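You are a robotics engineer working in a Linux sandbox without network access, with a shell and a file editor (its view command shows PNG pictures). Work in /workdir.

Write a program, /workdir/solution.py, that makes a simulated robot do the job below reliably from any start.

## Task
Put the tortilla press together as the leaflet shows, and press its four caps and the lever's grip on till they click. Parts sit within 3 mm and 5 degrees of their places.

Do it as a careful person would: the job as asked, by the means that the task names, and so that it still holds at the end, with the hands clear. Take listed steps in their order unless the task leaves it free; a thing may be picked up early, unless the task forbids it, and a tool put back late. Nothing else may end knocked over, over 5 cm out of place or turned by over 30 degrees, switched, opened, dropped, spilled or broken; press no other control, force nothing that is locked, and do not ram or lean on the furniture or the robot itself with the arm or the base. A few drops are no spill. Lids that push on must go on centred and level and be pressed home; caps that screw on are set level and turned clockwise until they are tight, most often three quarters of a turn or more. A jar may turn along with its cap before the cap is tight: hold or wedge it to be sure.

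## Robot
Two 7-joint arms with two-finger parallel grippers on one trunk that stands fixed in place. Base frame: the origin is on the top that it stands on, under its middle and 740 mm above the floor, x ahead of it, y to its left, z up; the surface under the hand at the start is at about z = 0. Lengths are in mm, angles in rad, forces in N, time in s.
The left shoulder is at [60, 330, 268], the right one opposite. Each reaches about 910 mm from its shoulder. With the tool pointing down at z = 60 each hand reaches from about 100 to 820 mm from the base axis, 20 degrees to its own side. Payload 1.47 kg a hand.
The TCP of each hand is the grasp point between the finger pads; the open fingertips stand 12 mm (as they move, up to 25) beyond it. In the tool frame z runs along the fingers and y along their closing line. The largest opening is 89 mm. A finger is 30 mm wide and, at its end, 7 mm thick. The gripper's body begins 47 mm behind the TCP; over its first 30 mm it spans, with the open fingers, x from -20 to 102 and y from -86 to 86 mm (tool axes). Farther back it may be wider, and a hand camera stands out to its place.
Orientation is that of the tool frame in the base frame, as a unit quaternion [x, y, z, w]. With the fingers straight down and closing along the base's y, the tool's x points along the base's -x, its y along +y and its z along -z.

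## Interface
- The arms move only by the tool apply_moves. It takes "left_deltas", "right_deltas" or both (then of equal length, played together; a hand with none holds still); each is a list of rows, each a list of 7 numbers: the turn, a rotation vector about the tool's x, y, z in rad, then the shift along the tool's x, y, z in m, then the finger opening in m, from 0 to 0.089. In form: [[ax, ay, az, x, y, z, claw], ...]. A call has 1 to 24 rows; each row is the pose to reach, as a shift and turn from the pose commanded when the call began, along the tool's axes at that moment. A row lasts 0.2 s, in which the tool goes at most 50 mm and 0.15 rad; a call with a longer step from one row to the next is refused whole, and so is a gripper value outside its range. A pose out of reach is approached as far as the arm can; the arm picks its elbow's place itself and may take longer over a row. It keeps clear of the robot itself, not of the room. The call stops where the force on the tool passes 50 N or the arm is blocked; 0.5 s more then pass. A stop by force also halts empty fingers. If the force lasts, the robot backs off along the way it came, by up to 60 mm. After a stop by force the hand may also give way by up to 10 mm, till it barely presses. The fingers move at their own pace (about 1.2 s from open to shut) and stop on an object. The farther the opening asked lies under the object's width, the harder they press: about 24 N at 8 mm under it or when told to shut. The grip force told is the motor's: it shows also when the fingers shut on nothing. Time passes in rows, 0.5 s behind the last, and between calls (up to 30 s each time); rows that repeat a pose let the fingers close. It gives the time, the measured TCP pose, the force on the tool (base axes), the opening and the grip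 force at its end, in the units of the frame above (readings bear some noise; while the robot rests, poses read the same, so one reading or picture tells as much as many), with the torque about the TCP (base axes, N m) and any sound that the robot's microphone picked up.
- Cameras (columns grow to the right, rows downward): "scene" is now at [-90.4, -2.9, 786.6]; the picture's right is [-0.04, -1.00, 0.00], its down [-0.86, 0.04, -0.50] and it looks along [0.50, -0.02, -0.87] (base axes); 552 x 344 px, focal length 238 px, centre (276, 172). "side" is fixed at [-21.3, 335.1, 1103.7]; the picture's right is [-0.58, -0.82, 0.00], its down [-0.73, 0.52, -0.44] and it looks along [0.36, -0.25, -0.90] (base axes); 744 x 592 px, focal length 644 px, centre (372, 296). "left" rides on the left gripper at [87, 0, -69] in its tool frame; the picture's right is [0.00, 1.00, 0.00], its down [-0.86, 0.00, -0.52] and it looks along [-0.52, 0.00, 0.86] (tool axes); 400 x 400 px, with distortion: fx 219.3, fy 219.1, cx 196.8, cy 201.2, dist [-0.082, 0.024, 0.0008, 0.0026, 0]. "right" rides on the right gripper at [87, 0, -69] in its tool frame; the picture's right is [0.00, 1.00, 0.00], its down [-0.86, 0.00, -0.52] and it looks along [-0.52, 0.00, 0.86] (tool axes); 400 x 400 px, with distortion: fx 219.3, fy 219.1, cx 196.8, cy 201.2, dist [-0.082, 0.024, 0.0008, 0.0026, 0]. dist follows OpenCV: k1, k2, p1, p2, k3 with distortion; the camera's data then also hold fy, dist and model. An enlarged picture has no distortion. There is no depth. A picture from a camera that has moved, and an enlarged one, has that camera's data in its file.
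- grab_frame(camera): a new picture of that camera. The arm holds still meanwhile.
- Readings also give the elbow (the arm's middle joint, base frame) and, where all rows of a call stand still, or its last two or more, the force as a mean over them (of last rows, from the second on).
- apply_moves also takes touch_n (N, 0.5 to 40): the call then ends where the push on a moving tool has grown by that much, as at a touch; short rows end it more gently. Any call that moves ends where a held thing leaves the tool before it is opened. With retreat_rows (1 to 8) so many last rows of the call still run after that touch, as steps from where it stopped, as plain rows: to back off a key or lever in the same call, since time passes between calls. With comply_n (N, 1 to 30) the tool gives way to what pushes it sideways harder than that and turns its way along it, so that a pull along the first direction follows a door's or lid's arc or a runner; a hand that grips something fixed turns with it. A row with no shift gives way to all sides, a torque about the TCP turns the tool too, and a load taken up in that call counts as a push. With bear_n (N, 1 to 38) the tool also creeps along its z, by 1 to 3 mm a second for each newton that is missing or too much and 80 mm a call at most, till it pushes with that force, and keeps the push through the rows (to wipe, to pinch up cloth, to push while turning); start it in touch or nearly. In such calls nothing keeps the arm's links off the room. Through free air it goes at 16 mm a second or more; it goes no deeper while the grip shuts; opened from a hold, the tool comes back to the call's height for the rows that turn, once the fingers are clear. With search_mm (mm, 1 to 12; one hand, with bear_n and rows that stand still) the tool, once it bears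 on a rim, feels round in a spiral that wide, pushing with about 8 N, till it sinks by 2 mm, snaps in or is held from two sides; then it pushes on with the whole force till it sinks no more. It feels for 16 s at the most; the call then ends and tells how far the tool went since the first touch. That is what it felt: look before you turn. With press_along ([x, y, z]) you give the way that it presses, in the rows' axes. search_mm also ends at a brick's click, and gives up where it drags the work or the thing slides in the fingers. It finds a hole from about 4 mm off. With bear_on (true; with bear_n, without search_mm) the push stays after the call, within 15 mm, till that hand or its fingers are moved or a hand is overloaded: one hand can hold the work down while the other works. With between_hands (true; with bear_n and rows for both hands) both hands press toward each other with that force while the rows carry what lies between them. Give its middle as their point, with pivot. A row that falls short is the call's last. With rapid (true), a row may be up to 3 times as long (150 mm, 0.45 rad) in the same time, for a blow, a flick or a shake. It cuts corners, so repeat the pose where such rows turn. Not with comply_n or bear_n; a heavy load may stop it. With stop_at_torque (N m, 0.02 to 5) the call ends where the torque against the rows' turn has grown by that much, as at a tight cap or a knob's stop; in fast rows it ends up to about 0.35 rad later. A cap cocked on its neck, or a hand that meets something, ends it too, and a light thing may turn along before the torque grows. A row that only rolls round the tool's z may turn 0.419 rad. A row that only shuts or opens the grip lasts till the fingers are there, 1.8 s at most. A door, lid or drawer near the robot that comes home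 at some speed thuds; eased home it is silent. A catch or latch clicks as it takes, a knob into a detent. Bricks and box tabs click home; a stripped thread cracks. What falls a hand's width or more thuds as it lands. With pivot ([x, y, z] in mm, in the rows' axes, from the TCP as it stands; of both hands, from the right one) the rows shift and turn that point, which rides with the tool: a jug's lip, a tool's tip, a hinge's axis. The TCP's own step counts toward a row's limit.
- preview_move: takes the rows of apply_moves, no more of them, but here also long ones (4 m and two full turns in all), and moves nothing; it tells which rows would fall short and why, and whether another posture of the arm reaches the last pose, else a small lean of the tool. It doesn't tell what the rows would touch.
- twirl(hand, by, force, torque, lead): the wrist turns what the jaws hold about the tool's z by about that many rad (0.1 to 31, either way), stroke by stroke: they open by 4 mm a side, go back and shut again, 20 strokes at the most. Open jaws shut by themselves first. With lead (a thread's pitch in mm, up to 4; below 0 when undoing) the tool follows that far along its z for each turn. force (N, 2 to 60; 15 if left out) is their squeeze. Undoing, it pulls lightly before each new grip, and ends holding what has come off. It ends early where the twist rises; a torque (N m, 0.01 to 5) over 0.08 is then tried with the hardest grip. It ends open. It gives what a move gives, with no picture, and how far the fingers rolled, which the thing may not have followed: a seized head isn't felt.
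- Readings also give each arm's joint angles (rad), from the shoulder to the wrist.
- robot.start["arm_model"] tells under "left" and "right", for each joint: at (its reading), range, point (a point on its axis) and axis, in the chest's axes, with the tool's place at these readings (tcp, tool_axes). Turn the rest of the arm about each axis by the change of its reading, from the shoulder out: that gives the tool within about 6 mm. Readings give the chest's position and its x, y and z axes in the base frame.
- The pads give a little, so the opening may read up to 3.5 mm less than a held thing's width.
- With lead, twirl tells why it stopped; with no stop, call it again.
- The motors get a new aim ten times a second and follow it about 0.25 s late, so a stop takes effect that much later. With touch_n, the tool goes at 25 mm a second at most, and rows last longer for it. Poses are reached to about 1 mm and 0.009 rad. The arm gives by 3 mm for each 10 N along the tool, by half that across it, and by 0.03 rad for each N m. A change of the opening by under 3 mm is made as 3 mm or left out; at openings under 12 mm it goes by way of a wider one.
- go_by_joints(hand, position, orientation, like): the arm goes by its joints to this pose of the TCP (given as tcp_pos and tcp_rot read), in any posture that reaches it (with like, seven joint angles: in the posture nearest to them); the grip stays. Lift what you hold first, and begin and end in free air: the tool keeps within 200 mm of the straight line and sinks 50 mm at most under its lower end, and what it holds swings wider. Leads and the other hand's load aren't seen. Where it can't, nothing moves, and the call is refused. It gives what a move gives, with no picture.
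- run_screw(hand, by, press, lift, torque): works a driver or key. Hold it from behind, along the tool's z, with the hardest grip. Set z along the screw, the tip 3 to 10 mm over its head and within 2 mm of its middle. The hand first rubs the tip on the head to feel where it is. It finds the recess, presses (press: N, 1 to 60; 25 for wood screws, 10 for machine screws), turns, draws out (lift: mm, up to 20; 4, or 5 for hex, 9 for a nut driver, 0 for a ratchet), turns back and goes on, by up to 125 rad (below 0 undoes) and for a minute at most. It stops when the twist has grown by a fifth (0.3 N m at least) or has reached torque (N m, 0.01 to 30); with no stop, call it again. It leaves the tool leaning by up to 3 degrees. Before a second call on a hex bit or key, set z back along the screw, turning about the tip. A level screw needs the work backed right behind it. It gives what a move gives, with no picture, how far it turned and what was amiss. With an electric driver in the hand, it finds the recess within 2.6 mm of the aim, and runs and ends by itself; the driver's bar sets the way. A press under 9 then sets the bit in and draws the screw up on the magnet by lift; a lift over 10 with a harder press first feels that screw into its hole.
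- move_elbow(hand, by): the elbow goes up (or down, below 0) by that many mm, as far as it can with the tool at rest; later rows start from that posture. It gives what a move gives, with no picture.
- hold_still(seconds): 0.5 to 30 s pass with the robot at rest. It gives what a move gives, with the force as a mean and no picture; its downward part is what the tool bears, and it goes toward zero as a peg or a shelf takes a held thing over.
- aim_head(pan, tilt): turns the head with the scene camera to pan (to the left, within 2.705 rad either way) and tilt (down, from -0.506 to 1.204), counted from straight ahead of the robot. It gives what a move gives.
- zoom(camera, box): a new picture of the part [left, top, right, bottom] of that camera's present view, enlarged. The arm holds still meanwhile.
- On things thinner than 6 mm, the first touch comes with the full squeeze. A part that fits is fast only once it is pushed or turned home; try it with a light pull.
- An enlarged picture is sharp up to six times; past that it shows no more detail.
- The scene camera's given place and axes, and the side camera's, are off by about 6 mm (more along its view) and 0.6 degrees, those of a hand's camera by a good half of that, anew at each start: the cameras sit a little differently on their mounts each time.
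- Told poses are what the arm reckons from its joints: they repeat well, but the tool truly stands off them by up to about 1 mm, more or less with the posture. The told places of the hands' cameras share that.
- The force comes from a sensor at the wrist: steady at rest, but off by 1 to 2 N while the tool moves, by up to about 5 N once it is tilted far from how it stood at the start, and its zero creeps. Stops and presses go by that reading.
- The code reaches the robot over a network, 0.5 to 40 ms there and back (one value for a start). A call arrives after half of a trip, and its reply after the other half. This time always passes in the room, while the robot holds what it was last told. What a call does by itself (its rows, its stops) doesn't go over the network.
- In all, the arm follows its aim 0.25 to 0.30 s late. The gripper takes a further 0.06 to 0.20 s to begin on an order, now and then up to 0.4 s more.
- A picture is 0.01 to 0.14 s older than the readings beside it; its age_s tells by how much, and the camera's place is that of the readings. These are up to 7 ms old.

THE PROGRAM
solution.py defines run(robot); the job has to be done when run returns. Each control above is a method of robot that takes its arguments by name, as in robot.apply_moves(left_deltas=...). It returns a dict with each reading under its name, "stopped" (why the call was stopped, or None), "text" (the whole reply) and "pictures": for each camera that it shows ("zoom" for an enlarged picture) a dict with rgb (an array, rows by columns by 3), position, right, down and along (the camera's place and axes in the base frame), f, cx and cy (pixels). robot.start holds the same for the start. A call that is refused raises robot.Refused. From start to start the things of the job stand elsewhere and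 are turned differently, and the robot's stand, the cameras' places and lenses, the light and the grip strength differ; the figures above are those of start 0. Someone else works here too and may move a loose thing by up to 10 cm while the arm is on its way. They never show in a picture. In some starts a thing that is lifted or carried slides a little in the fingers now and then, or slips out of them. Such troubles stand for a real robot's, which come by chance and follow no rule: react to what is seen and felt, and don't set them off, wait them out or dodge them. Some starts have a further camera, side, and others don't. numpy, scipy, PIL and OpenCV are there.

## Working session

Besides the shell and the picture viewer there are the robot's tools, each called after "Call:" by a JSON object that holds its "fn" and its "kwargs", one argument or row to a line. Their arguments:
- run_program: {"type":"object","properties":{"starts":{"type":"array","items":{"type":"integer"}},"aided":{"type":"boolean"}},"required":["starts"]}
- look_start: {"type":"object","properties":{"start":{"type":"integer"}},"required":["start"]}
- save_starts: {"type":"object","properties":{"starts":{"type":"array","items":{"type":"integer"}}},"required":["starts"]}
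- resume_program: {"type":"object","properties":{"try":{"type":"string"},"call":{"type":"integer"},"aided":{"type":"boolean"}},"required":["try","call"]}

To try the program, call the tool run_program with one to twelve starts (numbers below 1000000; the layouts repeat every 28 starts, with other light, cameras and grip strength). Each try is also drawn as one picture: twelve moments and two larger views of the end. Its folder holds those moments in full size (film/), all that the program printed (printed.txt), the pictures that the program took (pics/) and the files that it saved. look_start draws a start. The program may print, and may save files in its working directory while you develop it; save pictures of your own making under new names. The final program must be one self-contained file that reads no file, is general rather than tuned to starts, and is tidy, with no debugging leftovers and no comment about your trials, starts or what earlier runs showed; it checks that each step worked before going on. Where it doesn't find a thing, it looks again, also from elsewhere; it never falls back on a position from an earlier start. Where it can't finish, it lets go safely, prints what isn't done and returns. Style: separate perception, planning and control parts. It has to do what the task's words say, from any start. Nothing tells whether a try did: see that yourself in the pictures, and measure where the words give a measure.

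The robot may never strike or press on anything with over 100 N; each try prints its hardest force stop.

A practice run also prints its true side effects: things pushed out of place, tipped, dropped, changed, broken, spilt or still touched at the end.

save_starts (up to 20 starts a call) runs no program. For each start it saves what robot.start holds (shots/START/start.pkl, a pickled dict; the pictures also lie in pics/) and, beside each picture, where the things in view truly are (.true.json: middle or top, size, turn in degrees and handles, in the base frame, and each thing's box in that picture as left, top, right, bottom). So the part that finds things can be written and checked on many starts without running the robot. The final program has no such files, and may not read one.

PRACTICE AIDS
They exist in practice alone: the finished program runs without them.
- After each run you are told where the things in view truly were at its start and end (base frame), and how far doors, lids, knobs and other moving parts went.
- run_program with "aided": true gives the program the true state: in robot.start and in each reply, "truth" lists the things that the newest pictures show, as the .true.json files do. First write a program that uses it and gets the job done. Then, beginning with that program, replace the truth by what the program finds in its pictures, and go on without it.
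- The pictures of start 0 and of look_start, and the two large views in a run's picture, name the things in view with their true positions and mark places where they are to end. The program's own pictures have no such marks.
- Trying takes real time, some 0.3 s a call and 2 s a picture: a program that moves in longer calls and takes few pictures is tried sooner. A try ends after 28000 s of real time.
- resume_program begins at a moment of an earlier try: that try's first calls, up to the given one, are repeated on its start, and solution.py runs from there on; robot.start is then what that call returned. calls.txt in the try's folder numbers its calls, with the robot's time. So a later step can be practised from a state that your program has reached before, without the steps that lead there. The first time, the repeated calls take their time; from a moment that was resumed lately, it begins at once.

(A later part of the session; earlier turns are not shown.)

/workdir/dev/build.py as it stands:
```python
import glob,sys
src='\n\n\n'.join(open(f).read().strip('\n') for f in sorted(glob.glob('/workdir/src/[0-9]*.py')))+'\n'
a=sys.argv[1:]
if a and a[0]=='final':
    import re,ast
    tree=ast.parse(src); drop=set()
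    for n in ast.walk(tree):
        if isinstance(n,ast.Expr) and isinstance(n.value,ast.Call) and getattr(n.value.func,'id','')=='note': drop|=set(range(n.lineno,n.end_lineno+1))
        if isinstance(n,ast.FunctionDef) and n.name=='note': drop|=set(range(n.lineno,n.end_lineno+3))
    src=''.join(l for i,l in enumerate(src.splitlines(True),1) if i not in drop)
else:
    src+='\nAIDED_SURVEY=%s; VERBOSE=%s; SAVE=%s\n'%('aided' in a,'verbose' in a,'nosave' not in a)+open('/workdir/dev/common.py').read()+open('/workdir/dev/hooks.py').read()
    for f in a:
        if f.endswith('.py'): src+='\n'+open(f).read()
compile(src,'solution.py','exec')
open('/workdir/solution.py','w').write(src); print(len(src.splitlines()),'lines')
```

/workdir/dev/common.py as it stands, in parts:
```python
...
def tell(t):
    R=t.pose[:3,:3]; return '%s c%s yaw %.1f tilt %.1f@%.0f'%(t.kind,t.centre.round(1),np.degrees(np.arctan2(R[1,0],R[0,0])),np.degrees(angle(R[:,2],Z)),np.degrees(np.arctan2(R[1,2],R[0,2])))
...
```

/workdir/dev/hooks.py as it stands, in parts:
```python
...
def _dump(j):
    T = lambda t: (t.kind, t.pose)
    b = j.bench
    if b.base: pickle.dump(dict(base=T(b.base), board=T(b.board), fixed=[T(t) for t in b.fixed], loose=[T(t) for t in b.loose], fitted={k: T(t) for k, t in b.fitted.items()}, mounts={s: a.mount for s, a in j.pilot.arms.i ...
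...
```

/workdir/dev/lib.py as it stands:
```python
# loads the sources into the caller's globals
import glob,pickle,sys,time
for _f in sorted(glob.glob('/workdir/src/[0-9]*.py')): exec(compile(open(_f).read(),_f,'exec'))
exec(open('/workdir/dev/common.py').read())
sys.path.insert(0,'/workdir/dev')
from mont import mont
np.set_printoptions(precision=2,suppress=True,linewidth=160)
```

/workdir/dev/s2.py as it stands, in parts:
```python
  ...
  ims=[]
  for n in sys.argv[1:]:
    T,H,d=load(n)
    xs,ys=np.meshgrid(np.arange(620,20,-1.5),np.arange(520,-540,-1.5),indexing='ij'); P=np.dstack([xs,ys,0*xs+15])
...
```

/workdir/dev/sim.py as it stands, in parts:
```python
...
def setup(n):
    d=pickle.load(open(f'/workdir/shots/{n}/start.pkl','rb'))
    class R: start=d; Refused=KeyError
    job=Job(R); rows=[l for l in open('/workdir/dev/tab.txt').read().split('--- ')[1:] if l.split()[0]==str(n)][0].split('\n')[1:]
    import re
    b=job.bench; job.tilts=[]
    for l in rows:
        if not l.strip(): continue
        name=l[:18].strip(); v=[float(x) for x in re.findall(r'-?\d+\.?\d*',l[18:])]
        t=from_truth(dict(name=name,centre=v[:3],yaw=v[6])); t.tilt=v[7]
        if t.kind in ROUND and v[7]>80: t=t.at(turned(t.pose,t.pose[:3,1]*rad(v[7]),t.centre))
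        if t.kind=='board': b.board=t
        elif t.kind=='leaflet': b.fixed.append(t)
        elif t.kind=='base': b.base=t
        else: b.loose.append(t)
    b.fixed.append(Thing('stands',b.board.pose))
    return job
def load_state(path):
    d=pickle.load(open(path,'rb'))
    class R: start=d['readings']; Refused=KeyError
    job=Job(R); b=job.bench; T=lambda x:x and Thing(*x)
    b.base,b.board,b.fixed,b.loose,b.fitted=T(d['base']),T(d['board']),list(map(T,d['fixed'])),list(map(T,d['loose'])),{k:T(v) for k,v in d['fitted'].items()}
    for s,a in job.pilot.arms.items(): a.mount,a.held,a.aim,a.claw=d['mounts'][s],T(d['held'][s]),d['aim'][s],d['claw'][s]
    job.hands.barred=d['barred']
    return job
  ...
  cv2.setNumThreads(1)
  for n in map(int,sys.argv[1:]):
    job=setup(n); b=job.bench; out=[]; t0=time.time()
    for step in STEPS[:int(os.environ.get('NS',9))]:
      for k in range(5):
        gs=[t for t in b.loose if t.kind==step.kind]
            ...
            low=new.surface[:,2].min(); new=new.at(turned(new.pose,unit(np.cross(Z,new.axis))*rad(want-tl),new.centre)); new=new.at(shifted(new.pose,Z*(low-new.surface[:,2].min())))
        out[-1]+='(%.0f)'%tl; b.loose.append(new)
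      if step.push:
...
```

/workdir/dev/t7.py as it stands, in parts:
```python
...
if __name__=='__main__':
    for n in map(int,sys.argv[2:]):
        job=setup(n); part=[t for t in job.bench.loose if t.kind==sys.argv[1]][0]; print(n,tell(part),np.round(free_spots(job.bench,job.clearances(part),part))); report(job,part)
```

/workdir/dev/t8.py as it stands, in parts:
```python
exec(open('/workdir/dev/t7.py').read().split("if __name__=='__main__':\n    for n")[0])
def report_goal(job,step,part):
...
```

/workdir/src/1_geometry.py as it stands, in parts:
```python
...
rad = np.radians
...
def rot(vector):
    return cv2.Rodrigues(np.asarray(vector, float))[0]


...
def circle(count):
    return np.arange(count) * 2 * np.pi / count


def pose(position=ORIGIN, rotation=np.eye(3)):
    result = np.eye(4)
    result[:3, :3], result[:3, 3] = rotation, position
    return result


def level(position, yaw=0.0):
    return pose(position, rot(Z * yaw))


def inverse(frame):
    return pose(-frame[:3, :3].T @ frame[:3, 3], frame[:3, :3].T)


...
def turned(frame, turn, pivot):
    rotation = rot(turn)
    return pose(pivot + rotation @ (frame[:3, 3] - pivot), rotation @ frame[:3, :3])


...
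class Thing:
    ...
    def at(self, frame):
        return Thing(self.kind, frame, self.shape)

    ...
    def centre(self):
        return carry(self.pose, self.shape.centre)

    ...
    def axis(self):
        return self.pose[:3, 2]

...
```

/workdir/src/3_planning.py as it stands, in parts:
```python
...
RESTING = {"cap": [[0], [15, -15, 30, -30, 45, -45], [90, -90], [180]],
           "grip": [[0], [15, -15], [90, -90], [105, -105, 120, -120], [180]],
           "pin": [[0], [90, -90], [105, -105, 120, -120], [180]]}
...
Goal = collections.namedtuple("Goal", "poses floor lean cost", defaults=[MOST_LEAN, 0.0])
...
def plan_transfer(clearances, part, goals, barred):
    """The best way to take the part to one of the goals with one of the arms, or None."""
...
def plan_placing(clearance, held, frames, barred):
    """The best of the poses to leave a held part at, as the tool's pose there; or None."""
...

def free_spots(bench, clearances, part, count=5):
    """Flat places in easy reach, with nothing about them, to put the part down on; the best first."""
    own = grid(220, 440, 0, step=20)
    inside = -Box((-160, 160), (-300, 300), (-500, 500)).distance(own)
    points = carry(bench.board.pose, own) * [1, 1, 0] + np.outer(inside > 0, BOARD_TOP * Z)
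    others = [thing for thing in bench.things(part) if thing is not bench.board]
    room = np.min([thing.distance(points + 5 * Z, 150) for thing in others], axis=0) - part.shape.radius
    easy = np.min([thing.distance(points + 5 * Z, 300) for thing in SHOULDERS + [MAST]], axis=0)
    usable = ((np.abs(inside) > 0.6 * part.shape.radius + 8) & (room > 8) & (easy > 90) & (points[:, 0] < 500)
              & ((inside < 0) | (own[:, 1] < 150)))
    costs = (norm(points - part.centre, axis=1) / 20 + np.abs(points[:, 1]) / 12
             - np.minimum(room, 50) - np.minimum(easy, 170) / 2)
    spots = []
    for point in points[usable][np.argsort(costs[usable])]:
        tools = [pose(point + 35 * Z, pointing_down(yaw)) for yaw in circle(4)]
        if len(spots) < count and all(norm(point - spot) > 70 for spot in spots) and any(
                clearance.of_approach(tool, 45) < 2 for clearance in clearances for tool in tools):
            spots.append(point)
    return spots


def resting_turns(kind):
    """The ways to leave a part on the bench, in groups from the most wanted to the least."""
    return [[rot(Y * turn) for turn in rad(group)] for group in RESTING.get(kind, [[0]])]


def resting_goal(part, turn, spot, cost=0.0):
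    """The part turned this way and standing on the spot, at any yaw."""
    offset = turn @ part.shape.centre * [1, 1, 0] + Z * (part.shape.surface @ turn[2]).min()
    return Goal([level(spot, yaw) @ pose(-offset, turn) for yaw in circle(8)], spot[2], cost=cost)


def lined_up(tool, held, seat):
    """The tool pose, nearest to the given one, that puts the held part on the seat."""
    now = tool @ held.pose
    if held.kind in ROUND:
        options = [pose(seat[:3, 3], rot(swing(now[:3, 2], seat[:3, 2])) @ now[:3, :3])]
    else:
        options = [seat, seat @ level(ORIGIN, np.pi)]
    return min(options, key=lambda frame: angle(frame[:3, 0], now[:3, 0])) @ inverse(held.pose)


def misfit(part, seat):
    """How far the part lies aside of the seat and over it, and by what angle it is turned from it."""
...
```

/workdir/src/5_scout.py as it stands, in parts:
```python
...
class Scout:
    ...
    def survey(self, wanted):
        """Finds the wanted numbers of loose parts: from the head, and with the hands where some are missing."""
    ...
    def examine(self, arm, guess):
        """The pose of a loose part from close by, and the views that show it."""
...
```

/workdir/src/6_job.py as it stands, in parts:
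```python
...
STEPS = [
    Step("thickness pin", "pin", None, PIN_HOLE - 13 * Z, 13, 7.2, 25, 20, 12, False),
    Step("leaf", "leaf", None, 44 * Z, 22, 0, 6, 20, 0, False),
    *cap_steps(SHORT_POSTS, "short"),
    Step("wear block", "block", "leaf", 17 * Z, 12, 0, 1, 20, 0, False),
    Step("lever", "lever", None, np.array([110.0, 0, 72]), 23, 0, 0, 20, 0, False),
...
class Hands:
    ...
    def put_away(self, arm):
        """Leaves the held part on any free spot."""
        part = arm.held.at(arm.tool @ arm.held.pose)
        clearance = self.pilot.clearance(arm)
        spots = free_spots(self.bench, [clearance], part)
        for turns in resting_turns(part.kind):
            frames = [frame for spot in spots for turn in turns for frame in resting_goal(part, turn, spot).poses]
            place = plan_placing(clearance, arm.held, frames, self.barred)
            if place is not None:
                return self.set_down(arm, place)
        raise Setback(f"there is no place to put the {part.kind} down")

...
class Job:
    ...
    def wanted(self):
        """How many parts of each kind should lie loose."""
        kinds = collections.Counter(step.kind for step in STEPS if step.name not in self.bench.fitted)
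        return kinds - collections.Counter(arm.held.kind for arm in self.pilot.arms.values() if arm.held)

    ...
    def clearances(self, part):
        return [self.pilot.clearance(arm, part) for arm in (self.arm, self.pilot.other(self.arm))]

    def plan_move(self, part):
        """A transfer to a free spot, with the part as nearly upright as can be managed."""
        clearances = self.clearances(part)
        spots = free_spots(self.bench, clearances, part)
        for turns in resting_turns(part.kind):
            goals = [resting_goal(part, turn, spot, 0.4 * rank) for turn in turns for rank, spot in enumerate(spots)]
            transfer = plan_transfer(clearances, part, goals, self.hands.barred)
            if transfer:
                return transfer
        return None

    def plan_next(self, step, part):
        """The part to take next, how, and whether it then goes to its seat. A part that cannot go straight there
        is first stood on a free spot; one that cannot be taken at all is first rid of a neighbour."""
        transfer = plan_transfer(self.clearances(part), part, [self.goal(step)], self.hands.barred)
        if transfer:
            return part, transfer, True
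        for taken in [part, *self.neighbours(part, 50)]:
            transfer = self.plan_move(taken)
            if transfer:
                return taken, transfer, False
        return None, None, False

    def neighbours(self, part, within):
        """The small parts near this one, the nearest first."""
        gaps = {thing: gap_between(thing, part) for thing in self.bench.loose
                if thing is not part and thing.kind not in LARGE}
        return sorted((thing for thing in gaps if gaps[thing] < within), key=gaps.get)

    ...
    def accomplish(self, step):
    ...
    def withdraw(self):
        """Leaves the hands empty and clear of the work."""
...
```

```bash
cd /workdir; python - <<'E'
s=open('src/3_planning.py').read()
a=s.index('def resting_turns('); b=s.index('def lined_up(')
s=s[:a]+'''def resting_goal(part, tilt, spot, cost=0.0):
    """The part tilted by so many degrees and standing on the spot, at any yaw."""
    turn = rot(Y * rad(tilt))
    offset = turn @ part.shape.centre * [1, 1, 0] + Z * (part.shape.surface @ turn[2]).min()
    return Goal([level(spot, yaw) @ pose(-offset, turn) for yaw in circle(8)], spot[2], cost=cost)


def resting_goals(bench, clearances, part):
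    """Groups of goals at which to leave the part on the bench, from the most wanted to the least."""
    spots = free_spots(bench, clearances, part)
    for tilts in RESTING.get(part.kind, [[0]]):
        yield [resting_goal(part, tilt, spot, 0.4 * rank) for tilt in tilts for rank, spot in enumerate(spots)]


def plan_move(bench, clearances, part, barred):
    """A transfer that leaves the part on a free spot: upright, or else so that it can be stood up next."""
    better = []
    for goals in resting_goals(bench, clearances, part):
        for _ in range(30):
            transfer = plan_transfer(clearances, part, goals, barred)
            if not transfer:
                break
            left = part.at(transfer.place @ inverse(transfer.pick) @ transfer.part.pose)
            if abs(left.axis[2]) > 0.1 or plan_transfer(clearances, left, better, barred):
                return transfer
            goals = [goal._replace(poses=[frame for frame in goal.poses if sum(misfit(left, frame)[::2]) > 0.1])
                     for goal in goals]
            goals = [goal for goal in goals if goal.poses]
        better += goals
    return None


'''+s[b:]
open('src/3_planning.py','w').write(s)
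s=open('src/6_job.py').read()
a=s.index('    def plan_move(self, part):'); b=s.index('    def plan_next(')
s=s[:a]+s[b:]
s=s.replace("transfer = self.plan_move(taken)","transfer = plan_move(self.bench, self.clearances(taken), taken, self.hands.barred)")
s=s.replace('''        spots = free_spots(self.bench, [clearance], part)
        for turns in resting_turns(part.kind):
            frames = [frame for spot in spots for turn in turns for frame in resting_goal(part, turn, spot).poses]
            place = plan_placing(clearance, arm.held, frames, self.barred)
''','''        for goals in resting_goals(self.bench, [clearance], part):
            place = plan_placing(clearance, arm.held, [frame for goal in goals for frame in goal.poses], self.barred)
''')
open('src/6_job.py','w').write(s)
E
export OMP_NUM_THREADS=1 OPENBLAS_NUM_THREADS=1; NS=1 python dev/sim.py 6 &  NS=1 python dev/sim.py 17; wait
cat > dev/x4.py <<'E'
def main(job):
    job.scout.survey(job.wanted()); job.surveyed=True; step=STEPS[0]
    g=[t for t in job.bench.loose if t.kind=='pin'][0]; arm=job.pilot.arms['right']
    f=job.scout.examine(arm,g)
    for n in job.neighbours(f.thing,40): job.scout.examine(arm,n)
    _dump(job); print(tell(f.thing),f.share)
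E
python dev/build.py dev/x4.py
```

```text
17 pin>l9/45/15(120) pin>r3/0/0(90) pin>l13/60/30(0) pin:l2/0/0 Pl0 37s
6 pin>l5/25/0(180) pin>l9/45/15(120) pin>l1/0/15(105) pin>l1/0/15(105) pin>l1/0/15(105) Pl0 83s
2047 lines
```

Call:
{"fn": "run_program", "kwargs": {
  "starts": [2,12],
  "aided": true
}}

```text
start 2: the program ran to its end; ended at 110 s after 77 calls; force stops 0; side effects: none; picture: runs/018_start2/film.png
truly, at the start (base frame, mm): press base middle [322.0, 30.0, 61.0], turned -90.0 degrees; thickness pin middle [82.0, -83.0, 8.0], turned -70.0 degrees; press leaf middle [333.0, 268.0, 31.0], turned 0.0 degrees; wear block middle [349.0, -310.0, 11.0], turned 177.0 degrees; press lever middle [319.0, -170.0, 36.0], turned 0.0 degrees; post cap middle [90.0, -105.0, 7.0], turned 174.0 degrees; post cap middle [98.0, 38.0, 7.0], turned -39.0 degrees; post cap middle [195.0, 40.0, 19.0], turned -26.0 degrees; post cap middle [254.0, -269.0, 14.0], turned -21.0 degrees; lever grip middle [405.0, -248.0, 30.0], turned -5.0 degrees; press board middle [302.0, 42.0, 14.0], turned -90.0 degrees; leaflet middle [572.0, 332.0, 133.0], turned -90.0 degrees
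truly, at the end (base frame, mm): press base middle [322.0, 30.0, 61.0], turned -90.0 degrees; thickness pin middle [82.0, -83.0, 8.0], turned -70.0 degrees; press leaf middle [333.0, 268.0, 31.0], turned 0.0 degrees; wear block middle [349.0, -310.0, 11.0], turned 177.0 degrees; press lever middle [319.0, -170.0, 36.0], turned 0.0 degrees; post cap middle [90.0, -105.0, 7.0], turned 174.0 degrees; post cap middle [98.0, 38.0, 7.0], turned -39.0 degrees; post cap middle [195.0, 40.0, 19.0], turned -26.0 degrees; post cap middle [254.0, -269.0, 14.0], turned -21.0 degrees; lever grip middle [405.0, -248.0, 30.0], turned -5.0 degrees; press board middle [302.0, 42.0, 14.0], turned -90.0 degrees
pin c[ 82.3 -83.3   8. ] yaw -70.1 tilt 89.9@20 0.8049296106616884

start 12: the program ran to its end; ended at 90 s after 62 calls; force stops 0; side effects: none; picture: runs/018_start12/film.png
truly, at the start (base frame, mm): press base middle [372.0, 80.0, 61.0], turned -90.0 degrees; thickness pin middle [204.0, -220.0, 8.0], turned -40.0 degrees; press leaf middle [383.0, 318.0, 31.0], turned 0.0 degrees; wear block middle [323.0, -241.0, 11.0], turned -166.0 degrees; press lever middle [369.0, -120.0, 36.0], turned 0.0 degrees; post cap middle [147.0, -134.0, 7.0], turned -25.0 degrees; post cap middle [202.0, 165.0, 19.0], turned 167.0 degrees; post cap middle [154.0, -13.0, 7.0], turned 81.0 degrees; post cap middle [171.0, 230.0, 7.0], turned 118.0 degrees; lever grip middle [403.0, -248.0, 16.0], turned -4.0 degrees; leaflet middle [632.0, 311.0, 133.0], turned -90.0 degrees; press board middle [352.0, 92.0, 14.0], turned -90.0 degrees
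truly, at the end (base frame, mm): press base middle [372.0, 80.0, 61.0], turned -90.0 degrees; thickness pin middle [204.0, -220.0, 8.0], turned -40.0 degrees; press leaf middle [383.0, 318.0, 31.0], turned 0.0 degrees; wear block middle [323.0, -241.0, 11.0], turned -166.0 degrees; press lever middle [369.0, -120.0, 36.0], turned 0.0 degrees; post cap middle [147.0, -134.0, 7.0], turned -25.0 degrees; post cap middle [202.0, 165.0, 19.0], turned 167.0 degrees; post cap middle [154.0, -13.0, 7.0], turned 81.0 degrees; post cap middle [171.0, 230.0, 7.0], turned 118.0 degrees; lever grip middle [403.0, -248.0, 16.0], turned -4.0 degrees; press board middle [352.0, 92.0, 14.0], turned -90.0 degrees
pin c[ 204.8 -220.8    8.3] yaw -39.3 tilt 89.8@-129 0.7652928730145102
```

```bash
cd /workdir; python - <<'E'
s=open('dev/sim.py').read()
s=s.replace("t=t.at(turned(t.pose,t.pose[:3,1]*rad(v[7]),t.centre))","t=t.at(turned(t.pose,t.pose[:3,0]*rad(v[7])*(1 if n!=2 else -1),t.centre))")
s=s.replace("for n in map(int,sys.argv[1:]):\n    job=setup(n)","for n in sys.argv[1:]:\n    job=setup(int(n)) if n.isdigit() else load_state(n)")
s=s.replace("for k in range(5):","for k in range(7):").replace("out[-1]+='(%.0f)'%tl","out[-1]+='(%.0f@%.0f,%.0f)'%(tl,*new.centre[:2])")
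open('dev/sim.py','w').write(s)
s=open('dev/t7.py').read()
s=s.replace("for n in map(int,sys.argv[2:]):\n        job=setup(n)","for n in sys.argv[2:]:\n        job=setup(int(n)) if n.isdigit() else load_state(n)")
open('dev/t7.py','w').write(s)
E
cp runs/018_start2/state*.pkl dev/st2.pkl; cp runs/018_start12/state*.pkl dev/st12.pkl
export OMP_NUM_THREADS=1 OPENBLAS_NUM_THREADS=1; NS=1 python dev/sim.py dev/st2.pkl &  NS=1 python dev/sim.py dev/st12.pkl; wait; python dev/t7.py pin dev/st2.pkl dev/st12.pkl
```

```text
dev/st2.pkl pin>r7/0/0(90@482,-78) pin>r14/60/30(0@482,-278) pin:r3/0/0 Pr0 11s
dev/st12.pkl pin>l6/15/15(90@393,-169) pin>l10/60/30(0@233,-109) pin:l2/0/0 Pl0 29s
dev/st2.pkl pin c[ 82.3 -83.3   8. ] yaw -70.1 tilt 89.9@20 [[ 482.    2.    0.]
 [ 482.  -78.    0.]
 [ 162.  142.   12.]
 [ 182.  -98.   12.]
 [ 482. -278.    0.]]
left [('L-mast@0', 10), ('h-mast@0', 2), ('f-cap@0', 2)] OK []
right [('h-mast@0', 11), ('IK@0', 3)] OK []
left [('IK@0', 136), ('L-mast@0', 88), ('L-arm@0', 16)] OK []
right [('IK@0', 152), ('h-mast@0', 48), ('L-mast@0', 32), ('IK@20', 8)] OK []
dev/st12.pkl pin c[ 204.8 -220.8    8.3] yaw -39.3 tilt 89.8@-129 [[ 233. -109.   12.]
 [ 233.   -9.   12.]
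 [ 213.   71.   12.]
 [ 493. -229.    0.]
 [ 393. -169.   12.]]
left [('L-arm@0', 6), ('f-board@0', 5), ('L-mast@0', 1), ('IK@0', 1), ('L-base@0', 1)] OK []
right [('IK@0', 12), ('f-board@0', 2)] OK []
left [('f-board@0', 72), ('f-stands@0', 72), ('L-arm@0', 48), ('IK@0', 32), ('L-mast@0', 16)] OK []
right [('IK@0', 200), ('f-board@0', 24), ('f-stands@0', 16)] OK []
```

```bash
cd /workdir; python - <<'E'
s=open('src/3_planning.py').read()
s=s.replace("def free_spots(bench, clearances, part, count=5):","def free_spots(bench, clearances, part, count=7):")
s=s.replace("        for _ in range(30):\n            transfer = plan_transfer","        while goals:\n            transfer = plan_transfer")
open('src/3_planning.py','w').write(s)
E
export OMP_NUM_THREADS=1 OPENBLAS_NUM_THREADS=1; NS=1 python dev/sim.py 6 &  NS=1 python dev/sim.py 17; wait;  grep -A12 -E '^--- 6( |$)' dev/tab.txt | cut -c1-90 | sed 's/  */ /g'
```

```text
6 pin:NONE[ 180. -314.] Pr0 6s
17 pin>l9/45/15(120@161,141) pin>r3/0/0(90@481,-199) pin>l13/60/30(0@401,-219) pin:l2/0/0 Pl0 40s
--- 6 ['scene', 'right', 'left', 'side'] [439.8, 145.6, 268.7] [413.4, -208.1, 280.2] [-0.
 press base [372.0, -70.0, 61.0] [265.0, 170.0, 98.0] -90.0 0 [12.0, 110.0] 
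 thickness pin [180.0, -314.0, 15.0] [16.0, 16.0, 27.0] 168.0 155 [-1.0, 31.0] 
 press leaf [383.0, 168.0, 31.0] [202.0, 144.0, 18.0] 0.0 0 [22.0, 40.0] 
 wear block [332.0, -338.0, 23.0] [80.0, 22.0, 22.0] 0.0 0 [12.0, 34.0] 
 press lever [369.0, -270.0, 36.0] [254.0, 82.0, 32.0] 0.0 0 [20.0, 52.0] 
 post cap [155.0, -135.0, 7.0] [31.0, 31.0, 14.0] 22.0 0 [0.0, 14.0] 
 post cap [162.0, -30.0, 7.0] [31.0, 31.0, 14.0] 162.0 0 [0.0, 14.0] 
 post cap [132.0, -235.0, 7.0] [31.0, 31.0, 14.0] 8.0 0 [0.0, 14.0] 
 post cap [157.0, 98.0, 7.0] [31.0, 31.0, 14.0] 131.0 0 [0.0, 14.0] 
 lever grip [536.0, -1.0, 16.0] [32.0, 32.0, 36.0] 99.0 90 [-7.0, 38.0] 
 leaflet [630.0, 285.0, 133.0] [420.0, 193.0, 265.0] -88.0 0 [0.0, 265.0] 
 press board [352.0, -58.0, 14.0] [600.0, 320.0, 28.0] -90.0 0 [0.0, 28.0] 
```

```bash
cd /workdir; python dev/build.py dev/x4.py
```

```text
2047 lines
```

Call:
{"fn": "run_program", "kwargs": {
  "starts": [6],
  "aided": true
}}

```text
start 6: the program ran to its end; ended at 101 s after 62 calls; force stops 0; side effects: none; picture: runs/019_start6/film.png
truly, at the start (base frame, mm): press base middle [372.0, -70.0, 61.0], turned -90.0 degrees; thickness pin middle [180.0, -314.0, 15.0], turned 168.0 degrees; press leaf middle [383.0, 168.0, 31.0], turned 0.0 degrees; wear block middle [332.0, -338.0, 23.0], turned 0.0 degrees; press lever middle [369.0, -270.0, 36.0], turned 0.0 degrees; post cap middle [155.0, -135.0, 7.0], turned 22.0 degrees; post cap middle [162.0, -30.0, 7.0], turned 162.0 degrees; post cap middle [132.0, -235.0, 7.0], turned 8.0 degrees; post cap middle [157.0, 98.0, 7.0], turned 131.0 degrees; lever grip middle [536.0, -1.0, 16.0], turned 99.0 degrees; leaflet middle [630.0, 285.0, 133.0], turned -88.0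 degrees; press board middle [352.0, -58.0, 14.0], turned -90.0 degrees
truly, at the end (base frame, mm): press base middle [372.0, -70.0, 61.0], turned -90.0 degrees; thickness pin middle [180.0, -314.0, 15.0], turned 168.0 degrees; press leaf middle [383.0, 168.0, 31.0], turned 0.0 degrees; wear block middle [332.0, -338.0, 23.0], turned 0.0 degrees; press lever middle [369.0, -270.0, 36.0], turned 0.0 degrees; post cap middle [155.0, -135.0, 7.0], turned 22.0 degrees; post cap middle [162.0, -30.0, 7.0], turned 162.0 degrees; post cap middle [132.0, -235.0, 7.0], turned 8.0 degrees; post cap middle [157.0, 98.0, 7.0], turned 131.0 degrees; lever grip middle [536.0, -1.0, 16.0], turned 99.0 degrees; press board middle [352.0, -58.0, 14.0], turned -90.0 degrees
pin c[ 180.3 -313.9   15.8] yaw 180.0 tilt 155.1@-1 0.823241084218131
```

```bash
cd /workdir; cp runs/019_start6/state*.pkl dev/st6.pkl; export OMP_NUM_THREADS=1 OPENBLAS_NUM_THREADS=1; NS=1 python dev/sim.py dev/st6.pkl & python dev/t7.py pin dev/st6.pkl; wait; cut -c1-150 runs/019_start6/log.txt | tail -14; ls runs/019_start6/*examine*
```

```text
dev/st6.pkl pin c[ 180.3 -313.9   15.8] yaw 180.0 tilt 155.1@-1 [[ 232.  -78.   12.]
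 [ 232.    2.   12.]
 [ 232. -158.   12.]
 [ 231.   82.   12.]
 [ 293. -418.    0.]
 [ 453. -377.    0.]
 [ 373. -418.    0.]]
left [('L-arm@0', 51), ('IK@0', 36), ('L-mast@0', 15), ('f-board@0', 3), ('h-arms@0', 2), ('h-lever@0', 2), ('L-base@0', 2)] OK [(16, 45, 4.1)]
right [('IK@0', 105), ('h-arms@0', 4), ('h-block@0', 2), ('h-board@0', 1), ('h-lever@0', 1), ('f-board@0', 1), ('IK@55', 1)] OK []
left [] OK []
right [] OK []
dev/st6.pkl pin>l5/35/0(120@232,-78) pin>l2/0/0(90@430,303) pin>l12/60/30(0@430,303) pin:l2/0/0 Pl0 50s
t75 c47 v12 calibrate [base c[372.  -70.2  63.1] yaw -89.9 tilt 0.1@153 sh 0.58 sc 2814] [ 0.6 -0.9 -1.7][ 0.2  0.  -0.3] [np.float64(0.61), np.float6
t80 c56 v12 base [base c[378.3 -66.1  59.6] yaw -90.0 tilt 0.3@163 sh 0.58 sc 939]
t80 c56 v12 head [ 5.3  1.3 -6.3][-0.2 -0.1 -0.1]
t80 c56 v12 furniture [board c[351.9 -57.7   5.9] yaw 0.2 tilt 0.3@-83 sh 0.76 sc 1307] [leaflet c[611.7 283.8 134.1] yaw 2.3 tilt 30.1@1 sh 0.46 sc 1
t80 c56 v12 large [leaf c[382.  168.8  33.3] yaw 0.4 tilt 0.5@-68 sh 0.51 sc 566]
t80 c56 v12 large [lever c[ 370.6 -270.7   34.5] yaw 0.4 tilt 1.3@-109 sh 0.72 sc 459]
t80 c56 v12 spot 0.73 [cap c[156.3  98.1   7.1] yaw 0.0 tilt 4.3@-87 sh 0.82 sc 71]
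t80 c56 v12 spot 0.73 [cap c[ 154.7 -135.7    7.1] yaw -0.0 tilt 2.0@-157 sh 0.77 sc 62]
t80 c56 v12 spot 0.72 [cap c[ 132.2 -235.6    7. ] yaw 0.0 tilt 1.0@151 sh 0.80 sc 67]
t80 c56 v12 spot 0.72 [cap c[161.6 -30.4   7.1] yaw -0.0 tilt 1.4@-121 sh 0.84 sc 74]
t80 c56 v12 spot 0.62 [pin c[ 180.9 -310.8   13.5] yaw 0.2 tilt 8.9@106 sh 0.41 sc 1]
t80 c56 v12 spot 0.54 [block c[ 333.7 -339.    20.7] yaw -179.6 tilt 0.8@96 sh 0.80 sc 108]
t80 c56 v12 spot 0.59 [grip c[534.    0.3  18. ] yaw -0.1 tilt 13.9@53 sh 0.58 sc 29]
t102 c62 v14 examine [pin c[ 180.3 -313.9   15.8] yaw 180.0 tilt 155.1@-1 sh 0.82 sc 134]
runs/019_start6/fit018_v14_examine.jpg
```

```bash
cd /workdir
cat > dev/x5.py <<'E'
def main(job):
    print(job.accomplish(STEPS[0]),job.faults); job.withdraw()
E
python dev/build.py dev/x5.py
```

```text
2043 lines
```

Call:
{"fn": "run_program", "kwargs": {
  "starts": [6,2],
  "aided": true
}}

```text
start 6: the program ran to its end; ended at 379 s after 214 calls; force stops 0; side effects: none; picture: runs/020_start6/film.png
truly, at the start (base frame, mm): press base middle [372.0, -70.0, 61.0], turned -90.0 degrees; thickness pin middle [180.0, -314.0, 15.0], turned 168.0 degrees; press leaf middle [383.0, 168.0, 31.0], turned 0.0 degrees; wear block middle [332.0, -338.0, 23.0], turned 0.0 degrees; press lever middle [369.0, -270.0, 36.0], turned 0.0 degrees; post cap middle [155.0, -135.0, 7.0], turned 22.0 degrees; post cap middle [162.0, -30.0, 7.0], turned 162.0 degrees; post cap middle [132.0, -235.0, 7.0], turned 8.0 degrees; post cap middle [157.0, 98.0, 7.0], turned 131.0 degrees; lever grip middle [536.0, -1.0, 16.0], turned 99.0 degrees; leaflet middle [630.0, 285.0, 133.0], turned -88.0 degrees; press board middle [352.0, -58.0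, 14.0], turned -90.0 degrees
truly, at the end (base frame, mm): press base middle [372.0, -70.0, 61.0], turned -90.0 degrees; thickness pin middle [372.0, -153.0, 43.0], turned 56.0 degrees; press leaf middle [383.0, 168.0, 31.0], turned 0.0 degrees; wear block middle [332.0, -338.0, 23.0], turned 0.0 degrees; press lever middle [369.0, -270.0, 36.0], turned 0.0 degrees; post cap middle [155.0, -135.0, 7.0], turned 22.0 degrees; post cap middle [162.0, -30.0, 7.0], turned 162.0 degrees; post cap middle [132.0, -235.0, 7.0], turned 8.0 degrees; post cap middle [157.0, 98.0, 7.0], turned 131.0 degrees; lever grip middle [536.0, -1.0, 16.0], turned 99.0 degrees
True []

start 2: the program ran to its end; ended at 631 s after 359 calls; force stops 0; side effects: none; picture: runs/020_start2/film.png
truly, at the start (base frame, mm): press base middle [322.0, 30.0, 61.0], turned -90.0 degrees; thickness pin middle [82.0, -83.0, 8.0], turned -70.0 degrees; press leaf middle [333.0, 268.0, 31.0], turned 0.0 degrees; wear block middle [349.0, -310.0, 11.0], turned 177.0 degrees; press lever middle [319.0, -170.0, 36.0], turned 0.0 degrees; post cap middle [90.0, -105.0, 7.0], turned 174.0 degrees; post cap middle [98.0, 38.0, 7.0], turned -39.0 degrees; post cap middle [195.0, 40.0, 19.0], turned -26.0 degrees; post cap middle [254.0, -269.0, 14.0], turned -21.0 degrees; lever grip middle [405.0, -248.0, 30.0], turned -5.0 degrees; press board middle [302.0, 42.0, 14.0], turned -90.0 degrees; leaflet middle [572.0, 332.0, 133.0], turned -90.0 degrees
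truly, at the end (base frame, mm): press base middle [322.0, 30.0, 61.0], turned -90.0 degrees; thickness pin middle [322.0, -54.0, 43.0], turned -62.0 degrees; press leaf middle [333.0, 268.0, 31.0], turned 0.0 degrees; wear block middle [349.0, -310.0, 11.0], turned 177.0 degrees; press lever middle [319.0, -170.0, 36.0], turned 0.0 degrees; post cap middle [402.0, 400.0, 7.0], turned -52.0 degrees; post cap middle [98.0, 38.0, 7.0], turned -39.0 degrees; post cap middle [195.0, 40.0, 19.0], turned -26.0 degrees; post cap middle [254.0, -269.0, 14.0], turned -21.0 degrees; lever grip middle [405.0, -248.0, 30.0], turned -5.0 degrees
t186 c97 v19 SETBACK the fingers did not get hold of the pin
t343 c191 v30 SETBACK the left arm did not get through (stopped in row 5 (left hand): the held thing left the tool; the commanded po
t529 c288 v41 SETBACK go_by_joints was refused: it found no way there; nothing moved
True []
```

```bash
cd /workdir; for r in runs/020_*; do echo $r; grep -vE " (bear|spot|large|furniture|calibrate|head|base) " $r/log.txt | cut -c1-190 | head -70; done
```

```text
runs/020_start2
t94 c62 v14 examine [pin c[ 82.2 -82.7   8.8] yaw -71.0 tilt 90.3@20 sh 0.84 sc 126]
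t103 c73 v16 examine [cap c[  90.  -104.7    7.8] yaw 0.0 tilt 0.4@-29 sh 0.97 sc 189]
t103 c73 v16 slow plan 26.27
t143 c86 v18 examine [pin c[ 82.6 -83.2   8.7] yaw -71.0 tilt 90.1@20 sh 0.81 sc 116]
t143 c86 v18 slow plan 26.56
t143 c86 v18 plan pin c[ 82.6 -83.2   8.7] yaw -71.0 tilt 90.1@20 cost 9.0 right pick [ 86.6 -94.5  27.6] lean 0 place [ 330.7 -246.7   39. ] lean 0 open 43 False
t181 c94 v19 before pick [pin c[ 81.7 -83.2   8.7] yaw -160.4 tilt 90.1@20 sh 0.83 sc 47] [-0.8 -0.   0. ]
t186 c97 v19 picked 30.80 [ 0.2 -0.8  0.2][-0.1  0.1  0. ]
t186 c97 v19 SETBACK the fingers did not get hold of the pin
t217 c119 v21 examine [pin c[ 82.6 -83.3   8.4] yaw -69.4 tilt 89.7@20 sh 0.82 sc 117]
t227 c131 v23 examine [cap c[  89.5 -105.7    7.9] yaw 0.0 tilt 0.3@9 sh 0.92 sc 168]
t246 c143 v25 examine [cap c[  89.4 -105.2    8.3] yaw 0.0 tilt 0.2@-49 sh 0.97 sc 190]
t246 c143 v25 plan cap c[  89.4 -105.2    8.3] yaw 0.0 tilt 0.2@-49 cost 23.8 left pick [  98.5 -114.3   28.7] lean 60 place [401.9 414.6  27.4] lean 60 open 47 False
t272 c151 v26 before pick [cap c[  89.8 -106.3    8.3] yaw -45.0 tilt 0.2@-49 sh 0.95 sc 89] [ 0.4 -1.1 -0. ]
t277 c154 v26 picked 30.80 [ 0.5  0.1 -0.2][ 0.1 -0.   0.2]
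t293 c164 v27 hold [cap c[401.6 403.   36.6] yaw 89.8 tilt 3.6@92 sh 0.85 sc 51] [-1.1 -0.  -1.1][-0.   3.8 -0. ]
t296 c166 v27 lowered True 3.28 [-1.   0.6 -0.9]
t318 c179 v29 examine [pin c[ 82.5 -84.1   9. ] yaw -70.4 tilt 90.3@20 sh 0.87 sc 138]
t318 c179 v29 plan pin c[ 82.5 -84.1   9. ] yaw -70.4 tilt 90.3@20 cost 12.8 left pick [ 97.2 -78.7  31.2] lean 45 place [ 333.2 -227.2   42.3] lean 45 open 32 False
t334 c186 v30 before pick [pin c[ 83.5 -83.9   9. ] yaw -160.0 tilt 90.2@20 sh 0.87 sc 69] [ 1.   0.2 -0. ]
t340 c189 v30 picked 16.00 [ 0.3 -0.3  0. ][ 0.1  0.  -0.1]
t343 c191 v30   ! apply_moves stopped in row 5 (left hand): the held thing left the tool; the commanded pose is now the measured one {}
t343 c191 v30 SETBACK the left arm did not get through (stopped in row 5 (left hand): the held thing left the tool; the commanded po
t352 c202 v30 slow plan 43.10
t390 c209 v32 examine [pin c[162.9 -22.3  20.9] yaw -27.1 tilt 89.6@-117 sh 0.87 sc 158]
t390 c209 v32 slow plan 38.57
t390 c209 v32 plan pin c[162.9 -22.3  20.9] yaw -27.1 tilt 89.6@-117 cost 1.7 left pick [162.9 -22.2  39.9] lean 0 place [482.1   1.9  27. ] lean 0 open 43 False
t426 c216 v33 before pick [pin c[162.3 -22.4  20.9] yaw -117.3 tilt 89.6@-117 sh 0.91 sc 82] [-0.6 -0.   0. ]
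t432 c219 v33 picked 26.80 [0.3 0.2 0. ][ 0.   0.2 -0. ]
t443 c227 v34 hold [pin c[482.    2.3  38.6] yaw 65.2 tilt 90.3@-90 sh 0.92 sc 58] [ 0.  -0.2 -0.3][ 0.1  0.  -0.1]
t446 c229 v34 lowered True 1.40 [-0.2  0.5 -0.7]
t461 c239 v36 examine [pin c[477.5   1.1   9. ] yaw -0.4 tilt 89.9@-90 sh 0.79 sc 119]
t461 c239 v36 plan pin c[477.5   1.1   9. ] yaw -0.4 tilt 89.9@-90 cost 2.0 right pick [480.5   1.1  27.4] lean 0 place [485.1   1.9  26.5] lean 0 open 43 False
t472 c247 v37 before pick [pin c[477.5   0.6   9. ] yaw -90.4 tilt 89.9@-90 sh 0.85 sc 61] [ 0.  -0.5  0. ]
t478 c250 v37 picked 26.80 [ 0.1 -0.   0.4][-0.  -0.1  0. ]
t486 c258 v38 hold [pin c[482.2   2.1  37.5] yaw -88.7 tilt 89.9@-90 sh 0.59 sc 18] [0.1 0.  0.5][ 0.  0. -0.]
t490 c260 v38 lowered True 0.72 [ 0.2 -0.2  0.9]
t504 c275 v40 examine [pin c[483.8   1.8   8.7] yaw 90.1 tilt 90.3@-90 sh 0.81 sc 126]
t504 c275 v40 plan pin c[483.8   1.8   8.7] yaw 90.1 tilt 90.3@-90 cost 15.7 right pick [483.9 -19.7  27.9] lean 60 place [ 482.2 -297.4   34.9] lean 30 open 23 False
t521 c283 v41 before pick [pin c[484.8   1.2   8.7] yaw 90.3 tilt 90.3@-90 sh 0.82 sc 61] [ 0.9 -0.6 -0. ]
t526 c286 v41 picked 16.00 [-0.6  0.4  0.3][ 0.2  0.1 -0.1]
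t529 c288 v41 SETBACK go_by_joints was refused: it found no way there; nothing moved
t554 c304 v42 hold [pin c[ 482.3 -297.7   43.3] yaw 90.0 tilt 1.4@-93 sh 0.64 sc 23] [-0.1  0.1  0.1][ 0.  -1.5 -0. ]
t557 c306 v42 lowered True 0.59 [ 0.8 -0.2  0.8]
t570 c318 v44 examine [pin c[ 482.7 -297.7   14.6] yaw -0.0 tilt 0.1@-96 sh 0.86 sc 123]
t570 c318 v44 plan pin c[ 482.7 -297.7   14.6] yaw -0.0 tilt 0.1@-96 cost 2.6 right pick [ 482.7 -297.8   46.1] lean 0 place [322.  -53.2  81.9] lean 0 open 32 True
t581 c326 v45 before pick [pin c[ 482.5 -297.1   14.6] yaw 45.0 tilt 0.1@-102 sh 0.87 sc 64] [-0.2  0.6 -0. ]
t586 c329 v45 picked 16.00 [ 0.  -0.  -0.1][0.1 0.1 0. ]
t597 c337 v46 hold [pin c[321.9 -53.3  70.7] yaw 179.7 tilt 0.2@-92 sh 0.64 sc 21] [-0.1  0.1 -0. ][ 0.1 -0.1  0. ]
t597 c337 v46 anchor [base c[322.   29.1  63.2] yaw -90.0 tilt 0.1@-157 sh 0.74 sc 147] [-0.1 -0.2  0. ]
t601 c339 v46 lowered True 2.66 [ 0.5 -1.4  0.9]
t611 c344 v46 touch True -1.37
t624 c356 v48 examine [pin c[322.8 -54.   42.9] yaw 0.0 tilt 0.0@-142 sh 0.85 sc 113]
t624 c356 v48 check [base c[322.5  29.2  63.1] yaw -90.1 tilt 0.1@-146 sh 0.79 sc 183] 0.87 -0.08 0.06 True [ 0.8  0.4 -0.1]
runs/020_start6
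t98 c62 v14 examine [pin c[ 179.8 -314.1   14.8] yaw -119.2 tilt 155.2@-1 sh 0.85 sc 135]
t111 c69 v16 examine [pin c[ 180.6 -314.7   15. ] yaw -119.2 tilt 155.0@-1 sh 0.87 sc 141]
t111 c69 v16 plan pin c[ 180.6 -314.7   15. ] yaw -119.2 tilt 155.0@-1 cost 5.1 left pick [ 182.3 -314.7   33.8] lean 20 place [238.  -72.7  42.1] lean 15 open 32 False
t122 c77 v17 before pick [pin c[ 180.3 -314.5   15. ] yaw -0.8 tilt 155.0@-1 sh 0.88 sc 68] [-0.2  0.2 -0. ]
t127 c80 v17 picked 15.60 [-0.3 -0.3 -0.5][ 0.1  0.2 -0.2]
t140 c88 v18 hold [pin c[231.4 -79.   56.2] yaw -134.5 tilt 120.0@-135 sh 0.90 sc 47] [-0.1 -0.1  0.4][-0.   0.1  0. ]
t143 c90 v18 lowered True -1.60 [ 0.1 -0.1  0.5]
t146 c92 v18 slow plan 34.62
t184 c100 v20 examine [pin c[235.7 -74.8  19.5] yaw -45.3 tilt 90.1@-135 sh 0.89 sc 140]
t184 c100 v20 slow plan 39.04
t184 c100 v20 plan pin c[235.7 -74.8  19.5] yaw -45.3 tilt 90.1@-135 cost 1.6 left pick [231.4 -79.   42.5] lean 0 place [429.4 307.8  31. ] lean 0 open 32 False
t224 c108 v21 before pick [pin c[235.4 -74.8  19.5] yaw 44.8 tilt 90.1@-135 sh 0.90 sc 83] [-0.3  0.  -0. ]
t230 c111 v21 picked 15.60 [-0.3  0.1  0.3][ 0.2 -0.1  0.2]
t243 c119 v22 hold [pin c[429.4 301.9  37.2] yaw 87.6 tilt 89.2@90 sh 0.85 sc 51] [-0.  -0.1  0.5][ 0.  -0.4 -0. ]
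t247 c121 v22 lowered True -0.79 [ 0.  -0.2  0.4]
t262 c136 v24 examine [pin c[429.9 300.7   7.5] yaw -0.6 tilt 89.9@89 sh 0.82 sc 140]
t262 c136 v24 plan pin c[429.9 300.7   7.5] yaw -0.6 tilt 89.9@89 cost 12.4 left pick [430.1 322.1  26.8] lean 60 place [429.4 321.1  34.9] lean 30 open 32 False
t277 c144 v25 before pick [pin c[430.  301.4   7.5] yaw 89.4 tilt 89.9@89 sh 0.89 sc 72] [ 0.1  0.7 -0. ]
t283 c147 v25 picked 15.60 [ 0.1 -0.1 -0.3][ 0.1  0.  -0.2]
t296 c155 v26 hold [pin c[429.4 301.9  43.3] yaw -90.0 tilt 0.4@44 sh 0.82 sc 40] [-0.2 -0.1  0.3][ 0.  -0.5 -0. ]
t300 c157 v26 lowered True -0.43 [ 0.  -0.1  0.2]
t314 c172 v28 examine [pin c[429.8 301.5  13.2] yaw -0.0 tilt 0.1@81 sh 0.92 sc 145]
t314 c172 v28 plan pin c[429.8 301.5  13.2] yaw -0.0 tilt 0.1@81 cost 2.1 left pick [429.8 301.5  44.7] lean 0 place [ 372.4 -152.9   80.9] lean 0 open 32 True
t327 c180 v29 before pick [pin c[430.  301.4  13.2] yaw 45.0 tilt 0.1@84 sh 0.88 sc 66] [ 0.1 -0.  -0. ]
t332 c183 v29 picked 15.60 [-0.2 -0.2  0.3][-0.1 -0.1  0.2]
t344 c191 v30 hold [pin c[ 372.6 -152.7   67.7] yaw 179.8 tilt 0.1@72 sh 0.86 sc 39] [-0.1 -0.   1.4][-0.  -0.2 -0. ]
t344 c191 v30 anchor [base c[373.  -70.6  62.1] yaw -90.0 tilt 0.1@172 sh 0.79 sc 159] [ 0.8 -0.2 -0. ]
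t348 c193 v30 lowered True 2.39 [ 0.3 -0.9  0.8]
t357 c198 v30 touch True 0.06
t373 c212 v32 examine [pin c[ 372.7 -153.3   42.2] yaw 0.0 tilt 0.4@133 sh 0.88 sc 122]
t373 c212 v32 check [base c[372.6 -70.9  62.1] yaw -89.9 tilt 0.1@155 sh 0.69 sc 158] 0.21 -0.01 0.26 True [-0.2 -0.1 -0. ]
```

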